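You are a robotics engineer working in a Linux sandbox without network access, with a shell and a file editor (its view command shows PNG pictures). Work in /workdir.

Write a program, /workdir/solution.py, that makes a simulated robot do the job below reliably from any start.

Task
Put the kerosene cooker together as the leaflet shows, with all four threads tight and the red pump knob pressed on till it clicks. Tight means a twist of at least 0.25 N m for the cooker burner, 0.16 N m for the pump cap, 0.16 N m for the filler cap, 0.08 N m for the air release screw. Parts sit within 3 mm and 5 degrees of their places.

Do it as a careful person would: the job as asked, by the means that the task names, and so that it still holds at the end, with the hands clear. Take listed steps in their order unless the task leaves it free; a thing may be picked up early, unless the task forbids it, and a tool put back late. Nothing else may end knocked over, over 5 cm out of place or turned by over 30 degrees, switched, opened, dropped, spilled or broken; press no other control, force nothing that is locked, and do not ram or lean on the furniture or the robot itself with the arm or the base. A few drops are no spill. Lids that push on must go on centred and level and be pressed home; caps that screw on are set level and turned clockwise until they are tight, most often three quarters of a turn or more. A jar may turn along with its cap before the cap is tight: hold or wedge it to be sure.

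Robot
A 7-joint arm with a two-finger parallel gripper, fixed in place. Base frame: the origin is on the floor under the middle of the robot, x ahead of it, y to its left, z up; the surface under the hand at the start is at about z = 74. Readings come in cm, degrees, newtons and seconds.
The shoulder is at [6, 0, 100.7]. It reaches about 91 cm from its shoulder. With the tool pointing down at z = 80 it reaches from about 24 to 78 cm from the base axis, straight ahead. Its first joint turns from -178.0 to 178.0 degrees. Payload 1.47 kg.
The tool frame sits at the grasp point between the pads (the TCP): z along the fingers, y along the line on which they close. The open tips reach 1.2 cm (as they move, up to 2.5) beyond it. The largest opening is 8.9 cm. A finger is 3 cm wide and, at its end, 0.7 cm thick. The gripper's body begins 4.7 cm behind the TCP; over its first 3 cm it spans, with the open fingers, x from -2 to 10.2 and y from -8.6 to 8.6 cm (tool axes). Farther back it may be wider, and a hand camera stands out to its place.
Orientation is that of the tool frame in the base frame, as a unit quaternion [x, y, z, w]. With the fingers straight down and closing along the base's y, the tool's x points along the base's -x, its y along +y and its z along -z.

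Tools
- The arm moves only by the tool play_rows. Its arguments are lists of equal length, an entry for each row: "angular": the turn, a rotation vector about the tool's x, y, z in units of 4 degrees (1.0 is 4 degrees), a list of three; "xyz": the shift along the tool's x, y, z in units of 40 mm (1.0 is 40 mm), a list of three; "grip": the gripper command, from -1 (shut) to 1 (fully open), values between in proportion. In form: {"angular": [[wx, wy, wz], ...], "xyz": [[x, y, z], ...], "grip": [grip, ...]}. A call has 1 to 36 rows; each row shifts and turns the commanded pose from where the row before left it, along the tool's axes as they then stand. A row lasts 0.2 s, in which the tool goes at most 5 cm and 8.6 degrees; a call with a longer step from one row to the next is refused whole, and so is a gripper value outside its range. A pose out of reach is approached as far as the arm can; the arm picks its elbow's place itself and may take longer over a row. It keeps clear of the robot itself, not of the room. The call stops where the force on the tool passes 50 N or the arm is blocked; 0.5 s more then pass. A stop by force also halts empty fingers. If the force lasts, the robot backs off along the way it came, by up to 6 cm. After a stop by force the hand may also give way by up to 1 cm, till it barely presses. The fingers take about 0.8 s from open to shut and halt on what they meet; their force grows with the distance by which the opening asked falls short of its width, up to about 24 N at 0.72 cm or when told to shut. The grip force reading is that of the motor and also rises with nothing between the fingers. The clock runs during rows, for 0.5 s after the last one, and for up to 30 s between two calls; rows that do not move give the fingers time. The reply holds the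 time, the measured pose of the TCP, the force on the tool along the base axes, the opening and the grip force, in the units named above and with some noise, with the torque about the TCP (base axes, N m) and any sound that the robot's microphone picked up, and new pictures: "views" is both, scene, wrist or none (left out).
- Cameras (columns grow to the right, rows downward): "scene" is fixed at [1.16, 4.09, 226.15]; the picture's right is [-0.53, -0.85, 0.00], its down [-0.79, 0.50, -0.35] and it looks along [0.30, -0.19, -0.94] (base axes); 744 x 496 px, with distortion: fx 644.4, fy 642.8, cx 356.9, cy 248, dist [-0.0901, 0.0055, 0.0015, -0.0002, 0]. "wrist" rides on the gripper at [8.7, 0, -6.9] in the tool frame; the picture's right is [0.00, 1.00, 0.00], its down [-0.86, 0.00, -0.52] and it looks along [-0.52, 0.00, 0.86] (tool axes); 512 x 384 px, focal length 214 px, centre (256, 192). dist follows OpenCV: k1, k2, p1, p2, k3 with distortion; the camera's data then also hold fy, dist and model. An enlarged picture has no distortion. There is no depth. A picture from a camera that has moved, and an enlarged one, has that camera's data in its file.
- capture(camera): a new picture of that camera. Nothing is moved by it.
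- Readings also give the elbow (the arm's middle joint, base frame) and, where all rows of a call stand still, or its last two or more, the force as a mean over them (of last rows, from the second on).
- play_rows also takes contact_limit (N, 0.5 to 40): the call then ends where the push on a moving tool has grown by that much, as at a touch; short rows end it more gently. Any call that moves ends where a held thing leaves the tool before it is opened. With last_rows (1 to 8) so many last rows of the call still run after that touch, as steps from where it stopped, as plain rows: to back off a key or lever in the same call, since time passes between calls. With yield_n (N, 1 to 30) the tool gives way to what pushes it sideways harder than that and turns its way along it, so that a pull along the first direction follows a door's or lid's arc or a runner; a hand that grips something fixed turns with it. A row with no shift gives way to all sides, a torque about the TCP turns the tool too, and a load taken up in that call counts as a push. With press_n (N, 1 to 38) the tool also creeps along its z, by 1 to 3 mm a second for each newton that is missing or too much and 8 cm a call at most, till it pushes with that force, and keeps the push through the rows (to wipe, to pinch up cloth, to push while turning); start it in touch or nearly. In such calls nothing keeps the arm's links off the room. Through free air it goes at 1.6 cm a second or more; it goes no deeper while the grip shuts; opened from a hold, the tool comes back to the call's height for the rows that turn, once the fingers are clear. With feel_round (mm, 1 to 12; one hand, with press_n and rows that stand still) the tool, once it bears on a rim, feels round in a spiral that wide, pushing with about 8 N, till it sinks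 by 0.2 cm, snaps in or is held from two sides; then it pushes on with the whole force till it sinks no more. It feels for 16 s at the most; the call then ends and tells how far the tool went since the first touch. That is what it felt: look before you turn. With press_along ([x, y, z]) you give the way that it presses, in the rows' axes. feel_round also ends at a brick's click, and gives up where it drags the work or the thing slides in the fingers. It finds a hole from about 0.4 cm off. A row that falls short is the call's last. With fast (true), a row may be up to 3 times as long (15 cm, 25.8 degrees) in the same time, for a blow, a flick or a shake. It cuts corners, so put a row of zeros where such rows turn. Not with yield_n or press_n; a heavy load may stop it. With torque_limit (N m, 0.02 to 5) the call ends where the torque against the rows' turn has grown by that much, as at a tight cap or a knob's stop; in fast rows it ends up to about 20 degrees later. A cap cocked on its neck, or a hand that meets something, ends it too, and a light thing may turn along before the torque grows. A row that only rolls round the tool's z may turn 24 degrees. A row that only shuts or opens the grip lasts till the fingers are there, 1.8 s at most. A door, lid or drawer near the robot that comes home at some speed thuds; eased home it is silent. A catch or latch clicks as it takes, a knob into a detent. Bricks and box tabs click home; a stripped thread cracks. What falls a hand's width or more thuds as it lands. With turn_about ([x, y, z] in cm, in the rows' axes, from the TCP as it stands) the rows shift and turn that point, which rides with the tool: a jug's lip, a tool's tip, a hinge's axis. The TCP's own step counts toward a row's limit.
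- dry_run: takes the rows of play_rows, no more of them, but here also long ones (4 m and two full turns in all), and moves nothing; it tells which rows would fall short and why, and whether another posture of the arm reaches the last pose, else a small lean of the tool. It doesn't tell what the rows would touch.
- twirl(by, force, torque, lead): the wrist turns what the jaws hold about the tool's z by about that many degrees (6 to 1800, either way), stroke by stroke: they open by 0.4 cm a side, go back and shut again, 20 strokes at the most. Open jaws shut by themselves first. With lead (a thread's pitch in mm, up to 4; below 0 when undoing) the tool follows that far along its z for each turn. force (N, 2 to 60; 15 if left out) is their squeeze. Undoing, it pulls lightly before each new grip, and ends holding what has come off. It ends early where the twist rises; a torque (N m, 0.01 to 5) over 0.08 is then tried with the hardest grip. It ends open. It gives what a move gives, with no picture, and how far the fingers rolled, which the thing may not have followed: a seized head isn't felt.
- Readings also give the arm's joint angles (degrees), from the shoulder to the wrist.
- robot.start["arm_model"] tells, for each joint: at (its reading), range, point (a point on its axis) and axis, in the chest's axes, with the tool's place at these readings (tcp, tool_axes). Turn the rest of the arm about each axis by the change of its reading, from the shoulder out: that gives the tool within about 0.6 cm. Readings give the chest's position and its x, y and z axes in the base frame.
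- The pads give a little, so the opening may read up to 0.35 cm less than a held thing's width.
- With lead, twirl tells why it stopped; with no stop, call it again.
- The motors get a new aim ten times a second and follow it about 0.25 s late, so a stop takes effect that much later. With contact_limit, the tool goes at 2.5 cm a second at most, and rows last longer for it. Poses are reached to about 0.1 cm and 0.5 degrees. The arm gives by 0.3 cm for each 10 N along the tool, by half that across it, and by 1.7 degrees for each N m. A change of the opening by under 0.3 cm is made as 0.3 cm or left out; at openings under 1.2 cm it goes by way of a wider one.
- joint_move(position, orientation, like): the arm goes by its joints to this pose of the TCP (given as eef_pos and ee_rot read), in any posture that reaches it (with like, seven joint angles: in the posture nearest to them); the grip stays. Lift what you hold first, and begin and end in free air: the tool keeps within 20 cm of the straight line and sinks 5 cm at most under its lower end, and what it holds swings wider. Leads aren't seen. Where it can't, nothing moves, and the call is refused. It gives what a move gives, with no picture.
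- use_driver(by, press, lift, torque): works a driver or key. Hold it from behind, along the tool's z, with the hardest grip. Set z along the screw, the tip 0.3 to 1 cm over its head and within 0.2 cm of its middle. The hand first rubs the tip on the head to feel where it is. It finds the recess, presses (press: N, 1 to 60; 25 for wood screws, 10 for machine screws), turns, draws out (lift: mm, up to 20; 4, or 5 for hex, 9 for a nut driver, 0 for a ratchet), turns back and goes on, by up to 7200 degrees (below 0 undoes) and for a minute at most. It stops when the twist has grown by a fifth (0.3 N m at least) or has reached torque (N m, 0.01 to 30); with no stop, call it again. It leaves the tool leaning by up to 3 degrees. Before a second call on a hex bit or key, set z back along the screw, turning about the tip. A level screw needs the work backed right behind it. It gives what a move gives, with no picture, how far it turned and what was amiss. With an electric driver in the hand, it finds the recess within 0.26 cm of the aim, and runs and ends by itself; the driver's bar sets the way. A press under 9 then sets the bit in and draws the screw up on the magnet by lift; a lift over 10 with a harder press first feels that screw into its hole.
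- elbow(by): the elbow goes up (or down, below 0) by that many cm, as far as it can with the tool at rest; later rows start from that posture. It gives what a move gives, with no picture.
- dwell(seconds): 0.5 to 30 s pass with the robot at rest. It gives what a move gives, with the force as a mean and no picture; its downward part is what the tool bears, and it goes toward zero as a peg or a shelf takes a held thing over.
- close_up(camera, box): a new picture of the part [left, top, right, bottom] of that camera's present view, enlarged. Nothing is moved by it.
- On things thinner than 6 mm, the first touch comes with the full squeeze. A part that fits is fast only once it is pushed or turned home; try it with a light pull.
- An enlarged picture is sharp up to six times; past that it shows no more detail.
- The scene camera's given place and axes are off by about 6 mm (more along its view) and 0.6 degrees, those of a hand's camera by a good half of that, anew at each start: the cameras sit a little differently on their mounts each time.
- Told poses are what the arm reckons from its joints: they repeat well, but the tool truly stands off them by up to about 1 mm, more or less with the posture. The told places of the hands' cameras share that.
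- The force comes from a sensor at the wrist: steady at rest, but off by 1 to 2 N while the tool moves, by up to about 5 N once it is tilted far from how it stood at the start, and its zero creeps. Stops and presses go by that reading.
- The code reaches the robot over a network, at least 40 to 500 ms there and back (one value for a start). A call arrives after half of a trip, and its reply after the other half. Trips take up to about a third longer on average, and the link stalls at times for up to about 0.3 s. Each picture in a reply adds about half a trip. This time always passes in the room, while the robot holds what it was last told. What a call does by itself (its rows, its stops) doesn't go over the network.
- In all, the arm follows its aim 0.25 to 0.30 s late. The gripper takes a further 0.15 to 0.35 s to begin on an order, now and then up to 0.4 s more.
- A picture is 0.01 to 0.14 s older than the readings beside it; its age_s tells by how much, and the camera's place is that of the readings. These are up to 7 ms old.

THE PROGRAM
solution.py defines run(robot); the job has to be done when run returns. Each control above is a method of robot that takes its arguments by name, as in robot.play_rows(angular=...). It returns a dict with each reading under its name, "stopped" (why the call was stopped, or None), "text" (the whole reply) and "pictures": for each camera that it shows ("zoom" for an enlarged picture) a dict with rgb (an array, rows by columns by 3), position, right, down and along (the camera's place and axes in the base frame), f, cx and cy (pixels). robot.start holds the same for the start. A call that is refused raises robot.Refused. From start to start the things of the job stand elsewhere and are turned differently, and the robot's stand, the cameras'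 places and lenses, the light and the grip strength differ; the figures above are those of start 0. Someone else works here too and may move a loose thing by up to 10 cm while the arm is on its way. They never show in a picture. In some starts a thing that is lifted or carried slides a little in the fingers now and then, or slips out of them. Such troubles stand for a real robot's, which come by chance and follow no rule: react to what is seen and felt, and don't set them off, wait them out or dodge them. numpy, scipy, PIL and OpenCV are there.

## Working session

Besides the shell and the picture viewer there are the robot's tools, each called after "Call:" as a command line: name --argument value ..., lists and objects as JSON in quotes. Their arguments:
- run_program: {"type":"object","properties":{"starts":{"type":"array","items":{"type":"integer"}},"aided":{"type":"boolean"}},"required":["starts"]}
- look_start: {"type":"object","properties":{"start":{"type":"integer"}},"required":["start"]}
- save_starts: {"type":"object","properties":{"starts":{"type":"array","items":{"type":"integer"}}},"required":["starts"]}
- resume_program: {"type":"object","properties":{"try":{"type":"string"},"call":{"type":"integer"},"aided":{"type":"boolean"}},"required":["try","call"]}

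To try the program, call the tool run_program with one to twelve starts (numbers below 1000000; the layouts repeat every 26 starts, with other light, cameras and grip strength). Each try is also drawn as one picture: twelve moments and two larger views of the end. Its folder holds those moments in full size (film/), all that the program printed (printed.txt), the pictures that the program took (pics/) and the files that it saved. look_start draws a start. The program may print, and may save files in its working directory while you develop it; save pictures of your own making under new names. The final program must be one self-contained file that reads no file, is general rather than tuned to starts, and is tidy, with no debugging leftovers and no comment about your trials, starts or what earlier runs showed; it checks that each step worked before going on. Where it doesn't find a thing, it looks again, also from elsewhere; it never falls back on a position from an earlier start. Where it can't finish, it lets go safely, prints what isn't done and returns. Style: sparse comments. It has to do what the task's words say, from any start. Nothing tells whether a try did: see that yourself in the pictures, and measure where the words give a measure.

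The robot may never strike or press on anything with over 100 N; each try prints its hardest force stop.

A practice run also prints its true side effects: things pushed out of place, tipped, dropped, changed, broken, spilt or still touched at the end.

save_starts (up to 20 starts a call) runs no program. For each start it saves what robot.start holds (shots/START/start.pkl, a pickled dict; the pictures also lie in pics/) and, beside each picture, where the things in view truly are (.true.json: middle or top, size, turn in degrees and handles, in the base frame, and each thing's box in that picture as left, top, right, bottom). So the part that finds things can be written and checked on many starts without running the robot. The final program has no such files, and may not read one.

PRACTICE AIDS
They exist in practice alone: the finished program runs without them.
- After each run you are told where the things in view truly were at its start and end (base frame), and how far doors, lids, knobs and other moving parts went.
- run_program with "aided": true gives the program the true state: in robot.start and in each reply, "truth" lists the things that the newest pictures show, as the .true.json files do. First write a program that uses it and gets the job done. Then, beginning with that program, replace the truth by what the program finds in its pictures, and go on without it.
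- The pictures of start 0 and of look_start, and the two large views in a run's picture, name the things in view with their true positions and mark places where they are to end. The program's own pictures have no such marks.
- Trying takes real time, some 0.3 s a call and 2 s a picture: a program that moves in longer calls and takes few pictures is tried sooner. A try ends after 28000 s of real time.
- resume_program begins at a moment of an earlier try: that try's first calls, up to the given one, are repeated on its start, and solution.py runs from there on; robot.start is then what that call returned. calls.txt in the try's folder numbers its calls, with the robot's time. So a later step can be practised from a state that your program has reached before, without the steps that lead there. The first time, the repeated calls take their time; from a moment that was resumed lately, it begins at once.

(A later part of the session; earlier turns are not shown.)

```bash
cd /workdir && cat src/a_geometry.py src/b_things.py
```

```text
"""Puts the kerosene cooker together in the order of its leaflet. Units: cm, degrees, N."""
import contextlib
import functools
import itertools
import re

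import cv2
import numpy as np
from scipy import ndimage
from scipy.optimize import least_squares
from scipy.spatial.transform import Rotation

TABLE = 74.0
UP = np.array([0.0, 0.0, 1.0])


class Trouble(Exception):
    """A step did not work out."""


class Lost(Trouble):
    """A thing is not where it was."""

    def __init__(self, name):
        super().__init__(f'the {name} is not where it was')
        self.name = name


# ---------------------------------------------------------------- geometry

def turn(axis, degrees):
    c, s = np.cos(np.radians(degrees)), np.sin(np.radians(degrees))
    i, j = {'x': (1, 2), 'y': (2, 0), 'z': (0, 1)}[axis]
    R = np.eye(3)
    R[i, i], R[i, j], R[j, i], R[j, j] = c, -s, s, c
    return R


def pose(position=(0, 0, 0), R=None):
    T = np.eye(4)
    T[:3, 3] = position
    if R is not None:
        T[:3, :3] = R
    return T


def twist(x):
    """The pose of a shift x[:3] and a rotation vector x[3:]."""
    return pose(x[:3], cv2.Rodrigues(np.radians(np.asarray(x[3:6], float)))[0])


def inverse(T):
    return pose(-T[:3, :3].T @ T[:3, 3], T[:3, :3].T)


def apply(T, points):
    return np.asarray(points, float) @ T[:3, :3].T + T[:3, 3]


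def raised(T, height):
    return pose(height * UP) @ T


def standing(x, y, yaw=0.0):
    return pose([x, y, TABLE], turn('z', yaw))


def heading(vector):
    return np.degrees(np.arctan2(vector[1], vector[0]))


def wrap(degrees):
    return (degrees + 180) % 360 - 180


def unit(vector):
    return vector / np.maximum(np.linalg.norm(vector, axis=-1, keepdims=True), 1e-9)


def tilt(T):
    return np.degrees(np.arccos(np.clip(T[2, 2], -1, 1)))


def apart(A, B):
    return np.linalg.norm(A[:2, 3] - B[:2, 3])


def hand_axes(yaw, lean=0.0):
    """Fingers down, the camera's side towards yaw and lifted by lean."""
    return turn('z', yaw) @ turn('x', 180) @ turn('y', lean)


def hand_angles(T):
    yaw = heading(T[:3, 1]) + 90
    z = turn('z', -yaw) @ T[:3, 2]
    return yaw, np.degrees(np.arctan2(z[0], -z[2]))


def circle(radius, z, x=0.0, y=0.0):
    t = np.linspace(0, 2 * np.pi, int(np.clip(30 * radius, 24, 60)), endpoint=False)
    return np.c_[x + radius * np.cos(t), y + radius * np.sin(t), z + 0 * t, -np.sin(t), np.cos(t), 0 * t]


def lines(corners, gap=0.15, closed=False):
    corners = np.array(corners, float)
    samples = []
    for a, b in zip(corners, np.roll(corners, -1, 0) if closed else corners[1:]):
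        n = max(1, int(np.linalg.norm(b - a) / gap))
        samples += [np.r_[a + (b - a) * (i + 0.5) / n, unit(b - a)] for i in range(n)]
    return np.array(samples)


def polygon(radius, z, sides, first):
    return lines([turn('z', first + 360 * i / sides) @ [radius, 0, z] for i in range(sides)], closed=True)


def tube(outer, low, high, inner=-1e3):
    return pose([0, 0, -(low + high) / 2]), 'tube', (inner, outer, (high - low) / 2)


def box(low, high):
    low, high = np.array(low, float), np.array(high, float)
    return pose(-(low + high) / 2), 'box', np.abs(high - low) / 2


class Shape:
    """Sharp edges and round flanks to match with pictures, and solids that hide or obstruct."""

    def __init__(self, edges=(), solids=(), flanks=()):
        self.edges = np.vstack([np.zeros((0, 6)), *edges])
        self.solids = list(solids)
        self.flanks = [f if len(f) == 4 else (np.eye(4), *f) for f in flanks]

    def __add__(self, other):
        return Shape([self.edges, other.edges], self.solids + other.solids, self.flanks + other.flanks)

    def at(self, T):
        edges = np.c_[apply(T, self.edges[:, :3]), self.edges[:, 3:] @ T[:3, :3].T]
        return Shape([edges], [(S @ inverse(T), kind, size) for S, kind, size in self.solids],
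                     [(T @ F, *size) for F, *size in self.flanks])

    def distance(self, points):
        nearest = np.full(np.shape(points)[:-1], np.inf)
        for S, kind, size in self.solids:
            q = apply(S, points)
            if kind == 'box':
                d = np.abs(q) - size
            else:
                r = np.hypot(q[..., 0], q[..., 1])
                d = np.stack([np.maximum(size[0] - r, r - size[1]), np.abs(q[..., 2]) - size[2]], -1)
            nearest = np.minimum(nearest, np.linalg.norm(np.maximum(d, 0), axis=-1) + np.minimum(d.max(-1), 0))
        return nearest

    def hides(self, points, eye, near_eye=False):
        """Whether it stands in the line of sight, close to the points or close to the eye."""
        steps = np.r_[0.12, 0.22, 0.35, np.arange(0.5, 3, 0.18), np.arange(3, 16, 0.45)][None]
        if near_eye:
            steps = np.maximum(steps, np.linalg.norm(eye - points, axis=1)[:, None] - 20 + steps)
        return (self.distance(points[:, None] + unit(eye - points)[:, None] * steps[..., None]) < -0.025).any(1)

    def outline(self, eye):
        """Points and tangents of the edges that face the eye."""
        edges = [self.edges]
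        for F, radius, low, high in self.flanks:
            e = apply(inverse(F), eye)
            spread = np.degrees(np.arccos(min(1, radius / np.hypot(e[0], e[1]))))
            for side in (-spread, spread):
                R = turn('z', heading(e) + side)
                edges.append(lines(apply(F, [R @ [radius, 0, low], R @ [radius, 0, high]]),
                                   max(0.12, (high - low) / 25)))
        edges = np.vstack(edges)
        return edges[~self.hides(edges[:, :3], eye)]


def revolved(circles, tubes, flanks=()):
    return Shape([circle(*c) for c in circles], [tube(*t) for t in tubes], flanks)


def fourfold(shape):
    return sum((shape.at(pose(R=turn('z', a))) for a in (90, 180, 270)), shape)


def finger_tip(opening):
    """How far the tips stand beyond the TCP: they swing on links 5.5 cm long."""
    return np.sqrt(5.5 ** 2 - (opening / 2 - 0.9) ** 2) - 3.0


def gripper(opening):
    tip, y = finger_tip(opening), opening / 2
    solids = [box([-2.2, -5.2, -16], [2.2, 5.2, -4.5])]
    for s in (-1, 1):
        solids += [box([-1.6, s * (y - 0.03), tip - 4], [1.6, s * (y + 1.0), tip + 0.1]),
                   box([-1.7, s * (y + 0.3), tip - 5], [1.7, s * (y + 1.8), tip - 2]),
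                   box([-1.7, s * min(y, max(1.2, y - 1)), -9], [1.7, s * (y + 4.4), tip - 4.2])]
    return Shape(solids=solids)


def hand_balls(opening):
    """Balls (x, y, z, radius) that wrap the hand, in the tool's frame."""
    tip, y = finger_tip(opening), opening / 2
    balls = [(9.5, 0, -8.1, 2.3), (7, 0, -10.8, 1.2), (5, 0, -13, 1.5),
             (0, 0, -17, 4.3), (0, 0, -21, 4.8), (0, 0, -25, 5)]
    balls += [(-4.3, b, z, 1.6) for b in (-1.6, 0, 1.6) for z in (-9.4, -11.5, -13.5)]
    balls += [(0, b, z, r) for b in (-2.9, 0, 2.9) for z, r in ((-6.8, 2.3), (-10, 2.8), (-13.5, 3.4))]
    for s in (-1, 1):
        balls += [(x, s * (y + r), tip - back, r) for x in (-1.15, -0.4, 0.4, 1.15)
                  for back, r in ((0.35, 0.37), (1.1, 0.42), (2, 0.5), (3, 0.6))]
        balls += [(x, s * (y + 0.9), tip - 4.5, 1.2) for x in (-0.6, 0.6)]
        balls += [(0, s * (y + 1.8), tip - 6.3, 1.6), (0, s * (3.6 + 0.8 * y), -7.3, 1.6)]
    return np.array(balls, float)


# ---------------------------------------------------------------- the things, each with its foot at the origin

CUP = revolved([(2.69, 1.4), (2.49, 1.4), (0.54, 0.28)], [(2.69, 0, 1.4, 2.49), (2.69, 0, 0.28, 0.54)],
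               [(2.7, 0.2, 1.3)])
BURNER = revolved([(0.6, 5.68), (2.9, 4.3), (2.05, 5.8), (2.26, 5.8)],
                  [(2.3, 4.3, 5.8, 2.0), (2.9, 4, 4.3), (0.6, 4.3, 5.68), (1.28, 0, 1.6), (1.1, 2.2, 4)])
WHOLE_BURNER = BURNER + revolved([(1.28, 0), (0.6, 0), (1.28, 1.6), (2.9, 4)], [], [(1.28, 0.1, 1.5), (2.28, 4.5, 5.6)])
INNER_CAP = revolved([(1.0, 2.5), (1.2, 2.3)], [(1.2, 0, 2.3), (1.0, 0, 2.5)], [(1.2, 0.2, 2.2)])
OUTER_CAP = revolved([(1.7, 3.17), (1.9, 2.97)], [(1.9, 0, 2.97), (1.7, 0, 3.17)], [(1.9, 0.2, 2.9)])
WIND_RING = revolved([(2.78, 2.6), (2.38, 2.6)], [(2.78, 0, 2.6, 2.38)], [(2.78, 0.2, 2.5)])
FILLER_CAP = revolved([(1.4, 1.6), (1.6, 1.4)], [(1.6, 0, 1.4), (1.4, 0, 1.6)])
PUMP_CAP = revolved([(0.41, 1.45), (1.56, 1.45)], [(1.56, 0, 1.45, 0.41)])
KNOB = revolved([(1.1, 1.9), (1.3, 1.7), (1.3, 0.05)], [(1.3, 0, 1.7), (1.1, 0, 1.9)], [(1.3, 0.2, 1.6)])
LEG = revolved([(0.2, 14.1), (0.6, 12.8), (0.6, 0.15)], [(0.6, 0, 12.8), (0.4, 12.8, 13.7)],
               [(0.6, 0.5, 12.6), (0.4, 12.9, 13.6)])
LEG_ENDS = Shape([circle(0.2, 14.1), circle(0.6, 12.8), circle(0.6, 0.05)], LEG.solids, [(0.4, 12.9, 13.6)])
SPIGOT = revolved([(0.2, 14.1), (0.6, 12.8)], [(0.6, 0, 12.8), (0.4, 12.8, 13.7)], [(0.4, 12.9, 13.6)])
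PLUNGER = revolved([(0.22, 9.8), (0.85, 3.05)], [(0.85, 0, 3.05), (0.34, 3, 9.6)], [(0.34, 3.6, 9.5)])
WHOLE_PLUNGER = Shape([circle(0.85, 3.05), circle(0.85, 1.5), circle(0.5, 0)], PLUNGER.solids,
                      [(0.85, 0.2, 2.9), (0.33, 3.2, 9.5)])

PAN_SUPPORT = fourfold(Shape(
    [circle(0.46, 1.4, 7.5, 7.5), circle(1.08, 1.4, 7.5, 7.5)]
    + [lines([(x, s * 0.6, 1.4), (x, s * 6.2, 1.4)], 0.5) for x in (7.1, 7.9) for s in (-1, 1)]
    + [lines([(7.9, -0.25, 2), (3.4, -0.25, 2), (3.4, 0.25, 2), (7.9, 0.25, 2)], 0.4)],
    [box([7.1, -7.5, 0], [7.9, 7.5, 1.42]), box([3.4, -0.25, 0.6], [7.9, 0.25, 2])]
) + revolved([], [(1.08, 0, 1.4, 0.46)]).at(pose([7.5, 7.5, 0])))

WING = [(0.82, 1.15), (1.43, 1.64), (1.48, 1.79), (1.48, 2.23), (1.38, 2.48), (1.13, 2.58)]
AIR_SCREW = Shape(
    [circle(0.82, 0), circle(0.42, 0), circle(0.82, 1.1)]
    + [lines([(x, y, z) for x, z in WING] + [(-x, y, z) for x, z in WING[::-1]], 0.1) for y in (-0.25, 0.25)],
    [tube(0.82, 0, 1.1), box([-1.43, -0.25, 1.65], [1.43, 0.25, 2.4]), box([-1.1, -0.25, 1.38], [1.1, 0.25, 2.55]),
     box([-0.8, -0.25, 1], [0.8, 0.25, 2])], [(0.82, 0.05, 1.05)])

LEGS = [f'leg {i + 1}' for i in range(4)]
LEG_HOLES = (-8.0, -2.667, 2.667, 8.0)
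HOLDER = Shape([lines([(-10.5, -3, 3.6), (10.5, -3, 3.6), (10.5, 3, 3.6), (-10.5, 3, 3.6)], 0.5, True)],
               [box([-10.5, -3, 0], [10.5, 3, 3.6])])
BLOCK = Shape([lines([(-2.8, -2.8, 4), (2.8, -2.8, 4), (2.8, 2.8, 4), (-2.8, 2.8, 4)], 0.3, True), circle(0.95, 4)],
              [box([-2.8, -2.8, 0], [2.8, 2.8, 3.75])])
LEAFLET = Shape([lines([(0, -21, 20), (0, -21, 0.3), (0, 21, 0.3), (0, 21, 20)], 0.8)],
                [box([0, -21, 0], [0.5, 21, 29.7])]).at(pose(R=turn('y', 30))) \
    + Shape(solids=[box([0, -21, 0], [18, 21, 1]), box([7, -21, 0], [16, 21, 12])])

# The body's origin is under the burner's stud; x runs to the tank, y to the pump's end of it.
SOCKETS = [(-7.5, -7.5), (-7.5, 7.5), (7.5, -7.5), (7.5, 7.5)]
VALVE, FILLER, PUMP = (17.2, -6.63), (17.2, -0.43), (17.2, 5.97)
STUD = Shape([circle(0.39, 6.87), polygon(1.3, 5.2, 6, 30)], [tube(0.45, 5.2, 6.8), tube(1.12, 0, 5.2)])
SOCKET = revolved([(1.05, 5.13), (0.82, 5.13)], [(1.05, 0, 5.13)])
VALVE_STUD = revolved([(0.2, 12.2)], [(0.25, 11, 12.15), (0.65, 10, 11)], [(0.25, 11.3, 12.1)])
FILLER_NECK = revolved([(1.0, 12.1)], [(1.0, 10, 12.1)])
PUMP_NECK = revolved([(1.2, 12.2), (1.04, 12.2)], [(1.2, 10, 12.2, 1.04)])
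FRAME = Shape(solids=[tube(5.1, -9.7, 9.7)]).at(pose([17.2, 0, 5.5], turn('x', 90))) \
    + fourfold(Shape(solids=[box([7.2, -7.5, 0], [7.8, 7.5, 2.6])])) \
    + Shape(solids=[box([0, -0.4, 2.5], [13, 0.4, 4]), box([-0.9, -7.5, 0], [0.9, 7.5, 1]),
                    box([7.5, -8.5, 0], [22, -6.3, 1]), box([7.5, 6.3, 0], [22, 8.5, 1])])
FITTINGS = [(STUD, (0, 0, 6)), (VALVE_STUD, (*VALVE, 12)), (FILLER_NECK, (*FILLER, 12)), (PUMP_NECK, (*PUMP, 12))] \
    + [(SOCKET, (*s, 5)) for s in SOCKETS]
BODY = sum((shape.at(pose([x, y, 0])) for shape, (x, y, _) in FITTINGS), FRAME)
```

```bash
cd /workdir && cat src/c_pictures.py src/d_survey.py
```

```text
# ---------------------------------------------------------------- pictures

CLEAR, FAINT = 0.38, 0.25  # shares of a shape's edges that a picture bears out


class Picture:
    """A pinhole picture. mount corrects the told camera; hand is what of the robot may be in the way."""

    def __init__(self, data, mount=np.zeros(6), hand=Shape()):
        self.rgb, self.f = data['rgb'], data['f']
        self.centre = np.array([data['cx'], data['cy']]) - 0.5
        if 'dist' in data:
            K = np.array([[self.f, 0, self.centre[0]], [0, data['fy'], self.centre[1]], [0, 0, 1]])
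            square = K.copy()
            square[1, 1] = self.f
            self.rgb = cv2.undistort(self.rgb, K, np.array(data['dist'], float), None, square)
        axes = np.array([data['right'], data['down'], data['along']]).T
        self.told = pose(data['position'], Rotation.from_matrix(axes).as_matrix())
        self.camera = self.told @ twist(mount)
        self.hand = hand
        self.tone = np.sqrt(self.rgb.astype(np.float32) + 4)
        self.fields = {}

    @property
    def eye(self):
        return self.camera[:3, 3]

    def project(self, points):
        q = (points - self.eye) @ self.camera[:3, :3]
        return self.f * q[..., :2] / np.maximum(q[..., 2:], 0.1) + self.centre

    def scale(self, point):
        """Pixels to a centimetre at that point."""
        return self.f / np.linalg.norm(point - self.eye)

    def frames(self, points, margin=3):
        uv = self.project(points)
        return ((uv >= margin) & (uv <= np.array(self.rgb.shape[1::-1]) - 1 - margin)).all(-1)

    def outline(self, shape, T, others=Shape()):
        """The shape's edge samples, in its own frame, that this picture shows."""
        edges = shape.outline(apply(inverse(T), self.eye))
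        edges = edges[self.frames(apply(T, edges[:, :3]))]
        points = apply(T, edges[:, :3])
        return edges[~(self.hand.hides(points, self.eye, True) | others.hides(points, self.eye))]

    def normals(self, points, tangents):
        t = unit(self.project(points + 0.01 * tangents) - self.project(points))
        return np.stack([t[..., 1], -t[..., 0]], -1)

    def field(self, shrink):
        """Edge directions as doubled angles, of length near 1 on any clear edge."""
        if shrink not in self.fields:
            small = cv2.resize(self.tone, None, fx=1 / shrink, fy=1 / shrink, interpolation=cv2.INTER_AREA)
            small = cv2.GaussianBlur(small, (0, 0), 0.9 if shrink == 1 else 0.6)
            gx, gy = cv2.Sobel(small, -1, 1, 0) / 8, cv2.Sobel(small, -1, 0, 1) / 8
            power = (gx * gx + gy * gy).sum(2)
            power += max(0.1 ** 2, 3 * np.percentile(power, 40)) + 0.15 * cv2.dilate(power, np.ones((3, 3)))
            self.fields[shrink] = np.dstack([(gx * gx - gy * gy).sum(2) / power, 2 * (gx * gy).sum(2) / power])
        return self.fields[shrink]

    def agreement(self, points, tangents, shifts, grain):
        """For each shift of the samples, the sum of how well they run along edges."""
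        shrink = int(2 ** np.clip(np.round(np.log2(grain * self.scale(points.mean(0)))), 0, 4))
        n = self.normals(points, tangents)
        wanted = np.c_[n[:, 0] ** 2 - n[:, 1] ** 2, 2 * n[:, 0] * n[:, 1]].astype(np.float32)
        R = self.camera[:3, :3]
        q = ((points - self.eye) @ R).astype(np.float32) + (shifts @ R).astype(np.float32)[:, None]
        uv = q[..., :2] * (np.float32(self.f / shrink) / q[..., 2:])
        uv += ((self.centre + 0.5) / shrink - 0.5).astype(np.float32)
        return np.einsum('mnk,nk->m', cv2.remap(self.field(shrink), uv, None, cv2.INTER_LINEAR), wanted)

    def edges_near(self, points, tangents, reach):
        """The strongest edge across each sample: its pixel, the normal there, and a weight."""
        scale = self.scale(points.mean(0))
        reach = max(1.5, reach * scale)
        uv, n = self.project(points), self.normals(points, tangents)
        offsets = np.arange(-reach - 1.5, reach + 1.6, 0.5)
        across = (uv[:, None] + offsets[:, None] * n[:, None]).astype(np.float32)
        smooth = cv2.GaussianBlur(self.tone, (0, 0), max(0.8, 0.012 * scale))
        profile = cv2.remap(smooth, across, None, cv2.INTER_LINEAR, borderMode=cv2.BORDER_REPLICATE)
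        slope = np.linalg.norm(profile[:, 2:] - profile[:, :-2], axis=2)
        a, b, c, offsets = slope[:, :-2], slope[:, 1:-1], slope[:, 2:], offsets[2:-2]
        peaks = np.where((b > a) & (b >= c), b * np.exp(-(offsets / reach) ** 2), 0)
        best = np.arange(len(uv)), peaks.argmax(1)
        found = offsets[best[1]] + 0.25 * (a[best] - c[best]) / np.minimum(a[best] - 2 * b[best] + c[best], -1e-6)
        return uv + found[:, None] * n, n / scale, np.clip(peaks[best] / 0.25 - 0.2, 0, 1)


class Match:
    """Fits a shape to pictures. It may shift and turn by span, along and about the axes of pivot; each cm and
    degree of that takes cost off its score."""

    def __init__(self, pictures, shape, T, span, pivot=None, others=Shape(), cost=np.zeros(6)):
        self.pictures, self.shape, self.others, self.cost = pictures, shape, others, np.array(cost)
        self.pivot = pose(T[:3, 3]) if pivot is None else pivot
        self.rest = inverse(self.pivot) @ T
        self.span = np.array(span, float)
        self.x = np.zeros(6)
        self.score = 0.0

    def placed(self, x):
        return self.pivot @ twist(x) @ self.rest

    @property
    def pose(self):
        return self.placed(self.x)

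    @property
    def clear(self):
        """Whether the pictures bear it out; less is asked of a fit right where it was expected."""
        return self.score > (FAINT if np.hypot(*self.x[:2]) < 0.25 else CLEAR)

    @property
    def count(self):
        return sum(len(edges) for _, edges in self.sights(self.x))

    def sights(self, x):
        sights = [(p, p.outline(self.shape, self.placed(x), self.others)) for p in self.pictures]
        return [(p, edges) for p, edges in sights if len(edges) >= 8]

    def rate(self, sights, x, shifts, grain):
        T = self.placed(x)
        total = np.zeros(len(shifts))
        for p, edges in sights:
            total += p.agreement(apply(T, edges[:, :3]), edges[:, 3:] @ T[:3, :3].T,
                                 shifts @ self.pivot[:3, :3].T, grain)
        price = np.abs(x[:3] + shifts) @ self.cost[:3] + np.abs(x[3:]) @ self.cost[3:]
        return total / max(20, sum(len(edges) for _, edges in sights)) - price

    def search(self, grain=0.04, fine=0.03):
        """Coarse to fine over the whole span, following up the few best places."""
        lever = np.sqrt((apply(self.rest, self.shape.edges[:, :3]) ** 2).sum(1).mean())
        steps = np.r_[1, 1, 1, np.full(3, np.degrees(1 / lever))]
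        while np.prod(2 * np.ceil(self.span / steps / grain) + 1) > 40000:
            grain *= 1.2
        starts, counts = [self.x], np.ceil(self.span / steps / grain)
        while True:
            axes = [np.arange(-n, n + 1) * s * grain for n, s in zip(counts, steps)]
            shifts = np.array(list(itertools.product(*axes[:3])))
            found = []
            for start in starts:
                sights, seen_at = self.sights(start), start
                for angles in itertools.product(*axes[3:]):
                    x = start + np.r_[0, 0, 0, angles]
                    if np.abs(x - seen_at).max() > 20:
                        sights, seen_at = self.sights(x), x
                    scores = np.concatenate([self.rate(sights, x, part, grain)
                                             for part in np.array_split(shifts, 1 + len(shifts) // 4000)])
                    found += [(scores[i], x + np.r_[shifts[i], 0, 0, 0]) for i in np.argsort(-scores)[:40]]
            found.sort(key=lambda f: -f[0])
            starts = []
            for _, x in found[:400]:
                if len(starts) < 6 and all(np.abs((x - s) / steps).max() > 2.1 * grain for s in starts):
                    starts.append(x)
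            if grain <= fine:
                self.score, self.x = found[0]
                return self
            grain, counts = grain / 2, np.where(self.span > 0, [2, 2, 2, 1, 1, 1], 0)

    def refine(self, mount=None, reaches=(0.08, 0.05, 0.035)):
        """Least squares on the edges; with mount, the camera's seat is fitted too and returned."""
        free = self.span > 0
        count = free.sum()

        def spread(v):
            x = self.x.copy()
            x[free] = v[:count]
            if mount is not None:
                for p in self.pictures:
                    p.camera = p.told @ twist(v[count:])
            return x

        v = np.r_[self.x[free], [] if mount is None else mount]
        loose = np.r_[self.span[free], [] if mount is None else np.ones(6)]
        for reach in reaches:
            T = self.pose
            pairs = [(p, e[:, :3], *p.edges_near(apply(T, e[:, :3]), e[:, 3:] @ T[:3, :3].T, reach))
                     for p, e in self.sights(self.x)]

            def misfit(v):
                T = self.placed(spread(v))
                return np.concatenate([((p.project(apply(T, e)) - uv) * n).sum(1) * w for p, e, uv, n, w in pairs]
                                      + [0.02 * v / loose])

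            v = least_squares(misfit, v, loss='cauchy', f_scale=0.4 * reach, x_scale=loose, max_nfev=15).x
            self.x = spread(v)
        self.score = self.rate(self.sights(self.x), self.x, np.zeros((1, 3)), 0.03)[0]
        return self if mount is None else v[count:]


def locate(pictures, shape, T, span, **options):
    return Match(pictures, shape, T, span, **options).search().refine()


def calibrate(pictures, body):
    """The hand camera's true seat and the body's pose, from close-ups of the body's fittings."""
    pairs = []
    for p, (shape, spot) in pictures:
        match = Match([p], shape, body @ pose([spot[0], spot[1], 0]), [2.2, 2.2, 0, 0, 0, 0]).search()
        if match.score > 0.4:
            pairs.append((p, spot, p.project(apply(match.pose, [0, 0, spot[2]]))))

    def misfit(v):
        T = body @ twist([v[0], v[1], 0, 0, 0, v[2]])
        errors = []
        for p, spot, uv in pairs:
            p.camera = p.told @ twist(v[3:])
            errors += list((p.project(apply(T, spot)) - uv) / p.scale(apply(T, spot)))
        return np.r_[errors, 0.05 * v[3:]]

    v = least_squares(misfit, np.zeros(9), loss='soft_l1', f_scale=0.1).x
    v = least_squares(misfit, v, loss='cauchy', f_scale=0.05).x
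    good = np.hypot(*misfit(v)[:-6].reshape(-1, 2).T) < 0.2
    if good.sum() < 8:
        raise Trouble('the fittings of the body were not made out')
    match = Match([p for (p, _, _), ok in zip(pairs, good) if ok], BODY, body @ twist([v[0], v[1], 0, 0, 0, v[2]]),
                  [1, 1, 0, 0, 0, 3])
    mount = match.refine(v[3:], (0.12, 0.08, 0.05, 0.035))
    return mount, match.pose



# ---------------------------------------------------------------- finding things on the table

CELL = 0.4
CELLS = np.dstack(np.meshgrid(np.arange(-50, 115, CELL), np.arange(-110, 110, CELL), indexing='ij'))


class Looks:
    """How a thing shows from above: a patch of colour at some height, about the point centre."""

    perches = (0,)

    def __init__(self, shape, colour, height, patch, size, symmetry=1, centre=(0, 0), rest=np.eye(4), spin=0):
        self.shape, self.colour, self.height, self.patch, self.size = shape, colour, height, patch, size
        self.symmetry, self.spin, self.step = symmetry, spin, min(15, 60 / size)
        self.inland = 3 if colour == 'paper' else -size / 2
        self.rest, self.offset = rest, pose([-centre[0], -centre[1], 0]) @ rest
        self.span = [1 + size / 10, 1 + size / 10, 0, 0, 0, 1.5 * self.step if symmetry > 1 else spin]


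def slab(x, y):
    return Shape(solids=[box([-x, -y, -1], [x, y, 1])]), np.hypot(x, y)


def disc(radius):
    return Shape(solids=[tube(radius, -1, 1)]), radius


class Survey:
    """Overview pictures, sorted by colour and laid flat on the table."""

    def __init__(self, table=None):
        self.views, self.table = [], table

    def add(self, picture):
        r, g, b = np.moveaxis(np.log(cv2.GaussianBlur(picture.rgb.astype(np.float32), (0, 0), 1.3) + 3), 2, 0)
        tint = np.dstack([r - g, g - b, (r + g) / 2])
        if self.table is None:
            self.table = self.warmest_plain(tint[::4, ::4].reshape(-1, 3))
        red, yellow, light = np.moveaxis(tint - self.table, 2, 0)
        masks = {'bare': (np.abs(red) < 0.08) & (np.abs(yellow) < 0.08) & (light > -0.7),
                 'green': red < -0.35, 'red': (red > 0.3) & (yellow < -0.1), 'brass': (yellow > 0.3) & (red > -0.2),
                 'wood': (red > 0.13) & (red < 0.65) & (np.abs(yellow - 0.15) < 0.25),
                 'paper': (np.abs(red) < 0.2) & (yellow < -0.08) & (light > -0.45)}
        masks['steel'] = ~masks['bare'] & (np.abs(red) < 0.3) & (yellow < 0.15) & ((yellow < -0.06) | (light < -0.6))
        masks['shiny'] = masks['steel'] & (yellow < -0.06) & (light > -0.8)
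        u, v = np.meshgrid(np.arange(8, r.shape[1], 16), np.arange(8, r.shape[0], 16))
        rays = unit(np.dstack([u - picture.centre[0], v - picture.centre[1], picture.f + 0 * u]))
        hidden = picture.hand.hides(apply(picture.camera, 20 * rays.reshape(-1, 3)), picture.eye).reshape(u.shape)
        masks['any'] = cv2.resize(np.uint8(~hidden), r.shape[::-1], interpolation=cv2.INTER_NEAREST) > 0
        self.views.append((picture, {name: np.uint8(255) * (mask & masks['any']) for name, mask in masks.items()}))

    @staticmethod
    def warmest_plain(tints):
        warmth = tints[:, 0] + tints[:, 1]
        level = np.percentile(warmth, 91)
        for _ in range(5):
            tint = np.median(tints[np.abs(warmth - level) < 0.07], 0)
            level = tint[0] + tint[1]
        return tint

    def share(self, colour, height=0.0, points=CELLS):
        """For points at that height, the share of the views in which they have the colour."""
        points = np.dstack([points, np.full(points.shape[:2], TABLE + height)])
        count, seen = np.zeros((2, *points.shape[:2]), np.float32)
        for picture, masks in self.views:
            uv = picture.project(points).astype(np.float32)
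            count += cv2.remap(masks[colour], uv, None, cv2.INTER_LINEAR)
            seen += cv2.remap(masks['any'], uv, None, cv2.INTER_LINEAR)
        return count / np.maximum(seen, 255)

    def table_top(self):
        """For each cell, how far it lies within the table's edge."""
        labels, _ = ndimage.label(ndimage.binary_opening(self.share('bare') > 0.6, iterations=3))
        top = np.zeros(labels.shape, np.uint8)
        if labels.any():
            wide = np.flatnonzero(np.bincount(labels.ravel())[1:] > 150 / CELL ** 2) + 1
            corners = np.argwhere(np.isin(labels, wide) if len(wide) else labels)[:, ::-1]
            cv2.fillConvexPoly(top, cv2.convexHull(np.int32(corners)), 1)
        return CELL * (ndimage.distance_transform_edt(top) - ndimage.distance_transform_edt(1 - top))

    def candidates(self, looks, perch, free, count):
        """The likeliest poses of a patch of that colour and outline with bare table round it."""
        inside, around = (self.share(colour, looks.height + perch) for colour in (looks.colour, 'bare'))
        span = np.arange(-int(looks.size / CELL) - 6, int(looks.size / CELL) + 7) * CELL
        offsets = np.dstack([*np.meshgrid(span, span, indexing='ij'), np.zeros((len(span),) * 2)])
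        found = []
        for yaw in np.arange(0, looks.symmetry, looks.step):
            gap = looks.patch.distance(offsets @ turn('z', yaw))
            core, band = np.float32(gap < 0.05), np.float32((gap > 0.7) & (gap < 2))
            fill = cv2.filter2D(inside, -1, core / core.sum())
            fit = fill * (1 + cv2.filter2D(around - inside, -1, band / band.sum())) * free
            peaks = np.argwhere((fit == cv2.dilate(fit, np.ones((9, 9)))) & (fit > 0.25))
            found += [(fit[i, j], raised(standing(*CELLS[i, j], yaw), perch)) for i, j in peaks]
        best = []
        for fit, T in sorted(found, key=lambda f: -f[0]):
            if len(best) < count and all(apart(T, B) > 2.5 or T[:3, 0] @ B[:3, 0] < 0.9 for _, B in best):
                best.append((fit, T))
        return best

    def find(self, loads, others, catalogue, last):
        """Poses of the named things, each with the shape that it carries, away from the others and rather near
        their last places: the best fits first, and no two at one place."""
        @functools.cache
        def free(perch):
            coarse = np.dstack([CELLS[::2, ::2], np.full(CELLS[::2, ::2].shape[:2], TABLE + perch + 0.5)])
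            return cv2.resize(np.float32(others.distance(coarse) > 0.6), CELLS.shape[1::-1])

        fits, inland, most = [], self.table_top(), 4 + max(2, len(loads))
        for name, load in loads.items():
            likely = np.maximum(1 - np.linalg.norm(CELLS - last[name][:2, 3], axis=2) / 40, 0.5) if name in last else 1
            for looks in catalogue[name]:
                spots = [spot for perch in looks.perches
                         for spot in self.candidates(looks, perch, likely * free(perch) * (inland > looks.inland), most)]
                for fit, T in sorted(spots, key=lambda spot: -spot[0])[:most]:
                    near = sorted([p for p, _ in self.views if p.frames(T[:3, 3])], key=lambda p: apart(p.camera, T))
                    match = Match(near[:3], looks.shape + load, T @ looks.offset, looks.span, T, others)
                    score, count = match.search(0.14, 0.04).score, match.count
                    if score > 0.27 and count > 0.25 * len(looks.shape.edges):
                        fits.append((score * min(1, np.sqrt(count / 100)) + 0.1 * fit, name, match.pose))
        found = {}
        for _, name, T in sorted(fits, key=lambda f: -f[0]):
            if name not in found and all(apart(T, other) > 2.3 for other in found.values()):
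                found[name] = T
        return found
```

```bash
cd /workdir && cat src/e_arm.py src/f_parts.py
```

```text
# ---------------------------------------------------------------- the arm

CAMERA = pose([8.675, 0, -6.995], np.array([[0, 1, 0], [-0.8558, 0, -0.5173], [-0.5173, 0, 0.8558]]).T)
WIDEST = 8.89
FOREARM = 6.5


def between(A, B, step=4.0, angle=8.0):
    """Evenly spaced poses from A (left out) to B."""
    shift, spin = B[:3, 3] - A[:3, 3], Rotation.from_matrix(A[:3, :3].T @ B[:3, :3]).as_rotvec(degrees=True)
    n = int(max(1, np.ceil(np.linalg.norm(shift) / step), np.ceil(np.linalg.norm(spin) / angle)))
    return [pose(shift * i / n) @ A @ twist(np.r_[0, 0, 0, spin * i / n]) for i in range(1, n + 1)]


class Arm:
    def __init__(self, robot):
        self.robot, self.state = robot, robot.start
        self.grip, self.resting = 1.0, False
        self.mount = np.zeros(6)
        self.lens = robot.start['pictures']['wrist']
        model = robot.start['arm_model']
        chest = pose(robot.start['chest position'], np.array(robot.start['chest axes']).T)
        self.zero, self.limits = np.array(model['at']), np.array(model['range'])
        self.pivots, self.axes = apply(chest, model['point']), unit(np.array(model['axis']) @ chest[:3, :3].T)
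        self.tool = chest @ pose(model['tcp'], np.array(model['tool_axes']).T)
        self.shoulder = self.pivots[1]

    @property
    def pose(self):
        return pose(self.state['eef_pos'], Rotation.from_quat(self.state['ee_rot']).as_matrix())

    @property
    def opening(self):
        return self.state['opening']

    def polar(self, T):
        """Bearing, distance and height of the tool, its yaw from the bearing, and its lean."""
        out = T[:3, 3] - self.shoulder
        yaw, lean = hand_angles(T)
        return np.array([heading(out), np.hypot(out[0], out[1]), T[2, 3], wrap(yaw - heading(out)), lean])

    def present(self):
        """polar() of the tool now, its yaw counted the way that the last joint is wound."""
        now = self.polar(self.pose)
        now[3] = wrap(now[3] + self.state['joint angles'][6]) - self.state['joint angles'][6]
        return now

    def from_polar(self, bearing, distance, height, yaw, lean):
        x, y, _ = self.shoulder + turn('z', bearing) @ [distance, 0, 0]
        return pose([x, y, height], hand_axes(bearing + yaw, lean))

    def wrist(self, T):
        """The way from the shoulder to the last joint but one, which stands beside the tool's axis."""
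        out = T[:3, 3] - 24.67 * T[:3, 2] - self.shoulder
        return out - 7.6 * unit(out - (out @ T[:3, 2]) * T[:3, 2])

    def slack(self, T):
        """By how much the pose lies within the arm's reach."""
        out = self.wrist(T)
        return min(64.9 - np.linalg.norm(out), np.linalg.norm(out) - 18, np.hypot(out[0], out[1]) - 11)

    def drawn_in(self, polar):
        """from_polar(), brought as much nearer to the shoulder as the arm's reach demands."""
        while self.slack(self.from_polar(*polar)) < 0.4 and polar[1] > 45:
            polar = polar - [0, 0.2, 0, 0, 0]
        return self.from_polar(*polar)

    def forearm(self, T):
        """Centres of balls of FOREARM's radius that wrap the wrist and the forearm."""
        out = self.wrist(T)
        return self.shoulder + np.array([out - s * (unit(out) - 0.25 * UP) for s in (0, 7, 14)])

    def links(self, joints):
        """The tool's pose, and each joint's point and axis."""
        T, points, axes = np.eye(4), [], []
        for point, axis, angle in zip(self.pivots, self.axes, joints - self.zero):
            points.append(apply(T, point))
            axes.append(T[:3, :3] @ axis)
            T = T @ pose(point) @ twist(np.r_[0, 0, 0, axis * angle]) @ pose(-point)
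        return T @ self.tool, np.array(points), np.array(axes)

    def posture(self, T):
        """Joint angles for the pose with the elbow up, or None."""
        bearing, _, _, yaw, _ = self.polar(T)
        joints = np.array([bearing, 17, 0, 86, 0, 69, -yaw])
        for i in range(50):
            now, points, axes = self.links(joints)
            error = np.r_[T[:3, 3] - now[:3, 3], 20 * cv2.Rodrigues(T[:3, :3] @ now[:3, :3].T)[0].ravel()]
            if i >= 12 and np.linalg.norm(error) < 0.02:
                return joints
            J = np.vstack([np.cross(axes, now[:3, 3] - points).T, 20 * axes.T])
            upright = np.array([0, 0, 1, 0, 0.25, 0, 0]) * (i < 12)
            step = np.linalg.solve(J.T @ J + np.diag(upright + 0.5), J.T @ error - upright * np.radians(joints))
            joints = joints + np.degrees(step) * min(1, 0.35 / (np.abs(step).max() + 1e-9))
            joints = np.clip(joints, self.limits[:, 0] + 4, self.limits[:, 1] - 4)
        return None

    def call(self, name, **arguments):
        self.state = getattr(self.robot, name)(**arguments)
        self.resting = name == 'dwell'
        return self.state

    def rest(self):
        if not self.resting:
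            self.call('dwell', seconds=0.5)

    def follow(self, poses, **options):
        """Plays the poses as rows; returns why it stopped, or None."""
        for first in range(0, len(poses), 36):
            path = [poses[first - 1] if first else self.pose] + poses[first:first + 36]
            steps = [inverse(A) @ B for A, B in zip(path, path[1:])]
            reply = self.call(
                'play_rows', xyz=[(s[:3, 3] / 4).tolist() for s in steps], grip=[self.grip] * len(steps),
                angular=[(Rotation.from_matrix(s[:3, :3]).as_rotvec(degrees=True) / 4).tolist() for s in steps],
                **options)
            if reply['stopped']:
                return reply['stopped'].split(';')[0]
            if not self.is_at(path[-1], 1.5):
                return 'fell short'
        return None

    def is_at(self, goal, within):
        error = inverse(goal) @ self.pose
        return np.linalg.norm(error[:3, 3]) < within and np.abs(error[:3, :3] - np.eye(3)).max() < within / 10

    def move(self, goal, step, **options):
        return self.follow(between(self.pose, goal, step), **options)

    def rise(self, height, step=2.0):
        """Goes straight up, or as nearly so as the arm reaches."""
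        now, n = self.polar(self.pose), int(np.ceil(height / step))
        return self.follow([self.drawn_in(now + [0, 0, height * (i + 1) / n, 0, 0]) for i in range(n)])

    def edge_to(self, goal):
        """Goes there slowly, ready to stop at a touch."""
        stop = self.move(goal, 0.5, contact_limit=8)
        if stop:
            raise Trouble(f'something is in the way ({stop})')

    def sink_to(self, height, force):
        """Goes down to that height, or until it touches something."""
        return self.move(raised(self.pose, height - self.pose[2, 3]), 0.15, contact_limit=force)

    def settle(self, goal, point=(0, 0, 0), within=0.06):
        """Nudges the tool until the point that rides with it is right over its goal: the joints stick."""
        for _ in range(4):
            self.rest()
            error = apply(goal, point) - apply(self.pose, point)
            if np.hypot(error[0], error[1]) < within:
                return
            self.move(pose(error * [0.7, 0.7, 0]) @ self.pose, 1.0)

    def open(self, width):
        self.grip = float(np.clip(2 * width / WIDEST - 1, -1, 1))
        self.call('play_rows', angular=[[0, 0, 0]], xyz=[[0, 0, 0]], grip=[self.grip])

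    def roll(self, degrees, step, lead=0.0, **options):
        """Turns about the tool's z, clockwise from above, and sinks by lead."""
        n = int(np.ceil(abs(degrees) / step))
        return self.call('play_rows', angular=[[0, 0, degrees / n / 4]] * n, xyz=[[0, 0, lead / n / 4]] * n,
                         grip=[self.grip] * n, **options)['stopped']

    def press(self, force, rows=10, **options):
        """Pushes straight down with that force."""
        return self.call('play_rows', angular=[[0, 0, 0]] * rows, xyz=[[0, 0, 0]] * rows, grip=[self.grip] * rows,
                         press_n=force, press_along=(-self.pose[2, :3]).tolist(), **options)

    def straighten(self):
        """Brings the elbow back up if it has wandered."""
        joints = self.posture(self.pose)
        if joints is not None and np.abs(joints - self.state['joint angles']).max() > 25:
            with contextlib.suppress(self.robot.Refused):
                if self.pose[2, 3] > TABLE + 30:
                    self.call('joint_move', position=self.state['eef_pos'], orientation=self.state['ee_rot'],
                              like=joints.tolist())
                else:
                    self.call('elbow', by=20)

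    def snap(self, *rows):
        """One picture, pieced together from rows of equal close-ups."""
        self.rest()
        tiles = [[self.robot.close_up(camera='wrist', box=[float(b) for b in window])['pictures']['zoom']
                  for window in row] for row in rows]
        data = dict(tiles[0][0], rgb=np.vstack([np.hstack([tile['rgb'] for tile in row]) for row in tiles]))
        tool = np.array([data['right'], data['down'], data['along']]).T @ CAMERA[:3, :3].T
        data['position'] = self.pose[:3, 3] + tool @ CAMERA[:3, 3]
        return Picture(data, self.mount, gripper(self.opening).at(self.pose))

    def overview(self):
        return self.snap(*[[(x, y, x + 160, y + 120) for x in (96, 256)] for y in (0, 120, 240)])

    def look(self, points, margin):
        """A close-up round the points, or None if they are out of view."""
        q = apply(inverse(self.pose @ CAMERA @ twist(self.mount)), np.reshape(points, (-1, 3)))
        if q[:, 2].min() < 2:
            return None
        size = np.array(self.lens['rgb'].shape[1::-1])
        uv = self.lens['f'] * q[:, :2] / q[:, 2:] + [self.lens['cx'], self.lens['cy']]
        pad = (self.lens['f'] * margin * np.linalg.norm(q, axis=1) / q[:, 2] ** 2)[:, None]
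        low, high = np.clip((uv - pad).min(0), 0, size), np.clip((uv + pad).max(0), 0, size)
        if not ((uv.mean(0) > 0) & (uv.mean(0) < size)).all():
            return None
        half = size / 2 * np.clip(((high - low) / size).max(), 1 / 6, 1)
        middle = np.clip((low + high) / 2, half, size - half)
        return self.snap([np.clip(np.r_[middle - half, middle + half], 0, np.r_[size, size])])



# ---------------------------------------------------------------- the parts and their grips

LEANS = (0, 8, 15, 22, 28, 34, -8, -16, -24, 42)


class Grip:
    """How the fingers take a thing that rests on the table: by that width, at point, their lowest corner at
    the height low. sides are the ways that the hand may face, if it matters; rest is how the thing lies."""

    def __init__(self, width, low, point=(0, 0), sides=None, rest=np.eye(4), leans=LEANS):
        self.width, self.low, self.point, self.sides, self.rest, self.leans = width, low, point, sides, rest, leans

    def tool(self, yaw, lean):
        """The tool's pose in the thing's frame."""
        R, aside = hand_axes(yaw, lean), -0.9 * np.clip(lean / 20, -1, 1) if abs(lean) < 45 else -1.45
        height = self.low + (1.45 - abs(aside)) * abs(np.sin(np.radians(lean)))
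        return inverse(self.rest) @ pose(np.r_[self.point, height] - R @ [aside, 0, finger_tip(self.width)], R)


class Lie(Looks):
    """A way that a round part lies: tipped by an angle, the point middle of its axis at a height. The fingers
    carry it by its widest place, at that point. Or they take it by width, their rear corner so far under and along
    its axis, and turn it up by flip."""

    def __init__(self, shape, colour, patch, tipped, widest, width, corner, flip=90, along=(0,), **options):
        angle, middle, height = tipped
        rest = pose(height * UP, turn('x', angle)) @ pose(-middle * UP)
        super().__init__(shape, colour, max(height, 0.8), *patch, rest=rest, spin=180 * (angle < 180), **options)
        _, y, z = apply(rest, [0, -corner[0], corner[1]])
        self.carries = [Grip(widest, max(0.12, height - 0.9), (0, s), (90, -90), rest) for s in along] \
            if self.spin else [Grip(width, z + 0.2, rest=rest)]
        self.lever = Grip(width, z, (0, y), (90,), rest, (max(58, flip - 38),))
        self.flip = flip

    def flat(self, T):
        """The nearest pose in which it lies so on the table."""
        ground = T @ inverse(self.rest)
        return standing(*ground[:2, 3], heading(ground[:3, 0])) @ self.rest

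    def flip_poses(self, T):
        """The tool's poses that turn the part lying at T up, with its lowest edge on the table."""
        take = T @ self.lever.tool(90, self.lever.leans[0])
        pivot = pose((T @ inverse(self.rest))[:3, 3], take[:3, :3])
        swings = [pivot @ pose(R=turn('y', -a)) @ inverse(pivot) for a in np.linspace(0, self.flip, 17)[1:]]
        return [take] + [raised(S @ take, TABLE - apply(S @ T, self.shape.edges[:, :3])[:, 2].min()) for S in swings]


class Rod(Lie):
    """A long part that lies on the table or across other things; it shows by its shiny shaft."""

    perches = (0, 1.9, 3.8)

    def __init__(self, shape, shaft, *lie, **options):
        super().__init__(shape, 'shiny', slab(*shaft), *lie, **options)
        self.span = [0.8, 2.4, 1.2, 30, 0, 10]


def tumbled(shape, colour, radius, bore, height):
    """A cap on its side and upside down."""
    whole = Shape([shape.edges, circle(radius - 0.02, 0), circle(bore, 0)], shape.solids, [(radius, 0.1, height - 0.3)])
    width = 2 * radius
    return [Lie(whole, colour, disc(min(radius, height)), (90, height / 2, radius), width, width,
                (min(radius - 0.12, 2.3), 1.7)),
            Lie(whole, colour, disc(radius), (180, height / 2, height / 2), width, width,
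                (min(radius - 1.7, 0.3), height - 0.12))]


class Thread:
    """The twist that is asked, how far it screws down and its pitch, and the grip and stroke that turn it."""

    def __init__(self, twist, depth, pitch, grip=None, stroke=240):
        self.twist, self.depth, self.pitch, self.grip, self.stroke = twist, depth, pitch, grip, stroke
        self.degrees = 360 * depth / pitch


class Part:
    """seat: its foot's place on the body; entry: how far above that it first meets anything; marks: what it
    passes on its way down; symmetry: the turn that leaves it the same; snap: how far it has to be pressed."""

    def __init__(self, name, shape, grip, seat, entry, marks, symmetry=15, thread=None, snap=0.0):
        self.name, self.shape, self.grip, self.seat = name, shape, grip, pose(seat)
        self.entry, self.marks, self.symmetry, self.thread, self.snap = entry, marks, symmetry, thread, snap
        self.loose = thread.depth if thread else snap
        self.radius = np.hypot(*shape.edges[:, :2].T).max()
        self.height = shape.edges[:, 2].max()

    def lie(self, T):
        """The way that it lies in that pose, or None if it stands."""
        lies = [looks for looks in ANY_LOOKS[self.name] if isinstance(looks, Lie) and tilt(T) > 45]
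        return min(lies, key=lambda lie: abs(tilt(lie.rest) - tilt(T)), default=None)

    def balls(self):
        """Balls that wrap it, in its own frame."""
        if self.shape is PAN_SUPPORT:
            return np.array([(*(turn('z', a) @ [7.5, y, 1]), 1.4) for a in (0, 90, 180, 270)
                             for y in np.arange(-7.5, 7, 2.5)])
        r = min(self.radius, 1.0)
        ring = [turn('z', a) @ [self.radius - r, 0, 0] for a in range(0, 360, 45 if self.radius > 1 else 360)]
        return np.array([(x, y, z, 1.2 * r) for x, y, _ in ring for z in np.arange(0.5 * r, self.height, 1.2)])


PARTS = [
    Part('spirit cup', CUP, Grip(5.4, 0.25), (0, 0, 5.2), 1.7, ['stud']),
    Part('burner', BURNER, Grip(4.6, 4.5), (0, 0, 5.5), 1.4, ['stud'], thread=Thread(0.25, 0.6, 0.15)),
    Part('inner cap', INNER_CAP, Grip(2.4, 1.4), (0, 0, 10.1), 1.3, ['burner']),
    Part('outer cap', OUTER_CAP, Grip(3.8, 1.5), (0, 0, 10.1), 2.6, ['burner']),
    Part('wind ring', WIND_RING, Grip(5.56, 0.8), (0, 0, 9.8), 3.5, ['burner']),
    *[Part(leg, LEG, Grip(1.2, 10.3), (*s, 1.2), 4.0, [f'socket {leg[-1]}']) for leg, s in zip(LEGS, SOCKETS)],
    Part('pan support', PAN_SUPPORT, Grip(0.5, 0.55, (4.85, 0), (0, 180)), (0, 0, 14.0), 1.4, LEGS, 90),
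    Part('air screw', AIR_SCREW, Grip(2.96, 1.2, sides=(90, -90)), (*VALVE, 11.2), 1.0, ['valve'],
         thread=Thread(0.08, 0.6, 0.1, Grip(0.5, 1.3), 180)),
    Part('filler cap', FILLER_CAP, Grip(3.2, 0.25), (*FILLER, 11.1), 1.0, ['filler'], thread=Thread(0.16, 0.3, 0.1)),
    Part('plunger', PLUNGER, Grip(0.68, 7.7), (*PUMP, 6.0), 6.2, ['pump']),
    Part('pump cap', PUMP_CAP, Grip(3.2, 0.25), (*PUMP, 11.2), 4.6, ['plunger', 'pump'], thread=Thread(0.16, 0.3, 0.1)),
    Part('knob', KNOB, Grip(2.6, 0.3), (*PUMP, 14.75), 1.1, ['plunger'], snap=0.2),
]
PART = {part.name: part for part in PARTS}
NECK = Grip(2.0, 10.9)

SHAPES = {'body': BODY, 'holder': HOLDER, 'block': BLOCK, 'leaflet': LEAFLET, **{p.name: p.shape for p in PARTS}}
MARKS = dict(zip(['stud', 'valve', 'filler', 'pump', 'socket 1', 'socket 2', 'socket 3', 'socket 4'], FITTINGS))
STOCK = {'holder': {leg: pose([x, 0, 0.6]) for leg, x in zip(LEGS, LEG_HOLES)}, 'block': {'plunger': pose([0, 0, 0.6])}}

LOOKS = {
    'body': [Looks(BODY, 'green', 6, *slab(5.2, 9.9), 360, (17.2, 0))],
    'leaflet': [Looks(LEAFLET, 'paper', 0, *slab(3, 21.5), 360, (3, 0))],
    'holder': [Looks(HOLDER, 'wood', 3.3, *slab(10.5, 3), 180)],
    'block': [Looks(BLOCK, 'wood', 3.7, *slab(2.8, 2.8), 90)],
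    'pan support': [Looks(PAN_SUPPORT, 'steel', 1, PAN_SUPPORT.at(pose([0, 0, -1])), 12, 90)],
    'knob': [Looks(KNOB, 'red', 1.5, *disc(1.3))],
    'burner': [Looks(BURNER, 'brass', 4.5, *disc(2.8))],
    'spirit cup': [Looks(CUP, 'brass', 1, *disc(2.7))],
    'pump cap': [Looks(PUMP_CAP, 'brass', 1.2, *disc(1.6))],
    'air screw': [Looks(AIR_SCREW, 'brass', 1.3, *disc(1.0), spin=90),
                  Lie(AIR_SCREW, 'brass', disc(1.2), (112, 2.05, 0.44), 2.96, 2.96, (0.39, 2), 96, centre=(0, 0.7))],
    'wind ring': [Looks(WIND_RING, 'steel', 1.8, *disc(2.8))],
    'outer cap': [Looks(OUTER_CAP, 'steel', 2.5, *disc(1.9))],
    'filler cap': [Looks(FILLER_CAP, 'steel', 1.2, *disc(1.6))],
    'inner cap': [Looks(INNER_CAP, 'steel', 2, *disc(1.2))],
}
FALLEN = {
    **dict.fromkeys(LEGS, [Looks(LEG, 'steel', 13, *disc(0.65)),
                           Rod(LEG, (0.6, 7), (90, 7, 0.6), 1.2, 1.2, (0.48, 8), along=(0, 3, -3, 5.5, -4.5),
                               symmetry=180)]),
    'plunger': [Looks(PLUNGER, 'brass', 2.8, *disc(0.85)),
                Rod(WHOLE_PLUNGER, (0.35, 3.3), (91, 2.25, 0.84), 1.7, 1.7, (0.7, 2.2), 91, symmetry=360,
                    centre=(0, -4.2))],
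    'burner': [Lie(WHOLE_BURNER, 'brass', disc(2.6), (67.5, 4.15, 2.76), 5.8, 4.6, (1.45, 4.95), 67.5, centre=(0, 0.5)),
               Lie(WHOLE_BURNER, 'brass', disc(2.6), (111, 4.15, 2.76), 5.8, 4.6, (1.45, 6.8), 42, centre=(0, 0.5)),
               Lie(WHOLE_BURNER, 'brass', disc(2.8), (180, 4.15, 1.65), 5.8, 2.56, (0.3, 1.6), 100)],
    'spirit cup': tumbled(CUP, 'brass', 2.7, 0.7, 1.4),
    'inner cap': tumbled(INNER_CAP, 'steel', 1.2, 0.9, 2.5),
    'outer cap': tumbled(OUTER_CAP, 'steel', 1.9, 1.48, 3.17),
    'wind ring': tumbled(WIND_RING, 'steel', 2.78, 2.38, 2.6)[:1],
    'filler cap': tumbled(FILLER_CAP, 'steel', 1.6, 1.22, 1.6),
    'pump cap': tumbled(PUMP_CAP, 'brass', 1.6, 1.32, 1.45),
    'knob': tumbled(KNOB, 'red', 1.3, 0.5, 1.9),
}
ANY_LOOKS = {name: LOOKS.get(name, []) + FALLEN.get(name, []) for name in SHAPES}
ALIKE = [['body'], ['leaflet'], ['holder'], ['block'], ['pan support'], ['knob'], LEGS, ['plunger'],
         ['burner', 'spirit cup', 'pump cap', 'air screw'], ['wind ring', 'outer cap', 'filler cap', 'inner cap']]
```

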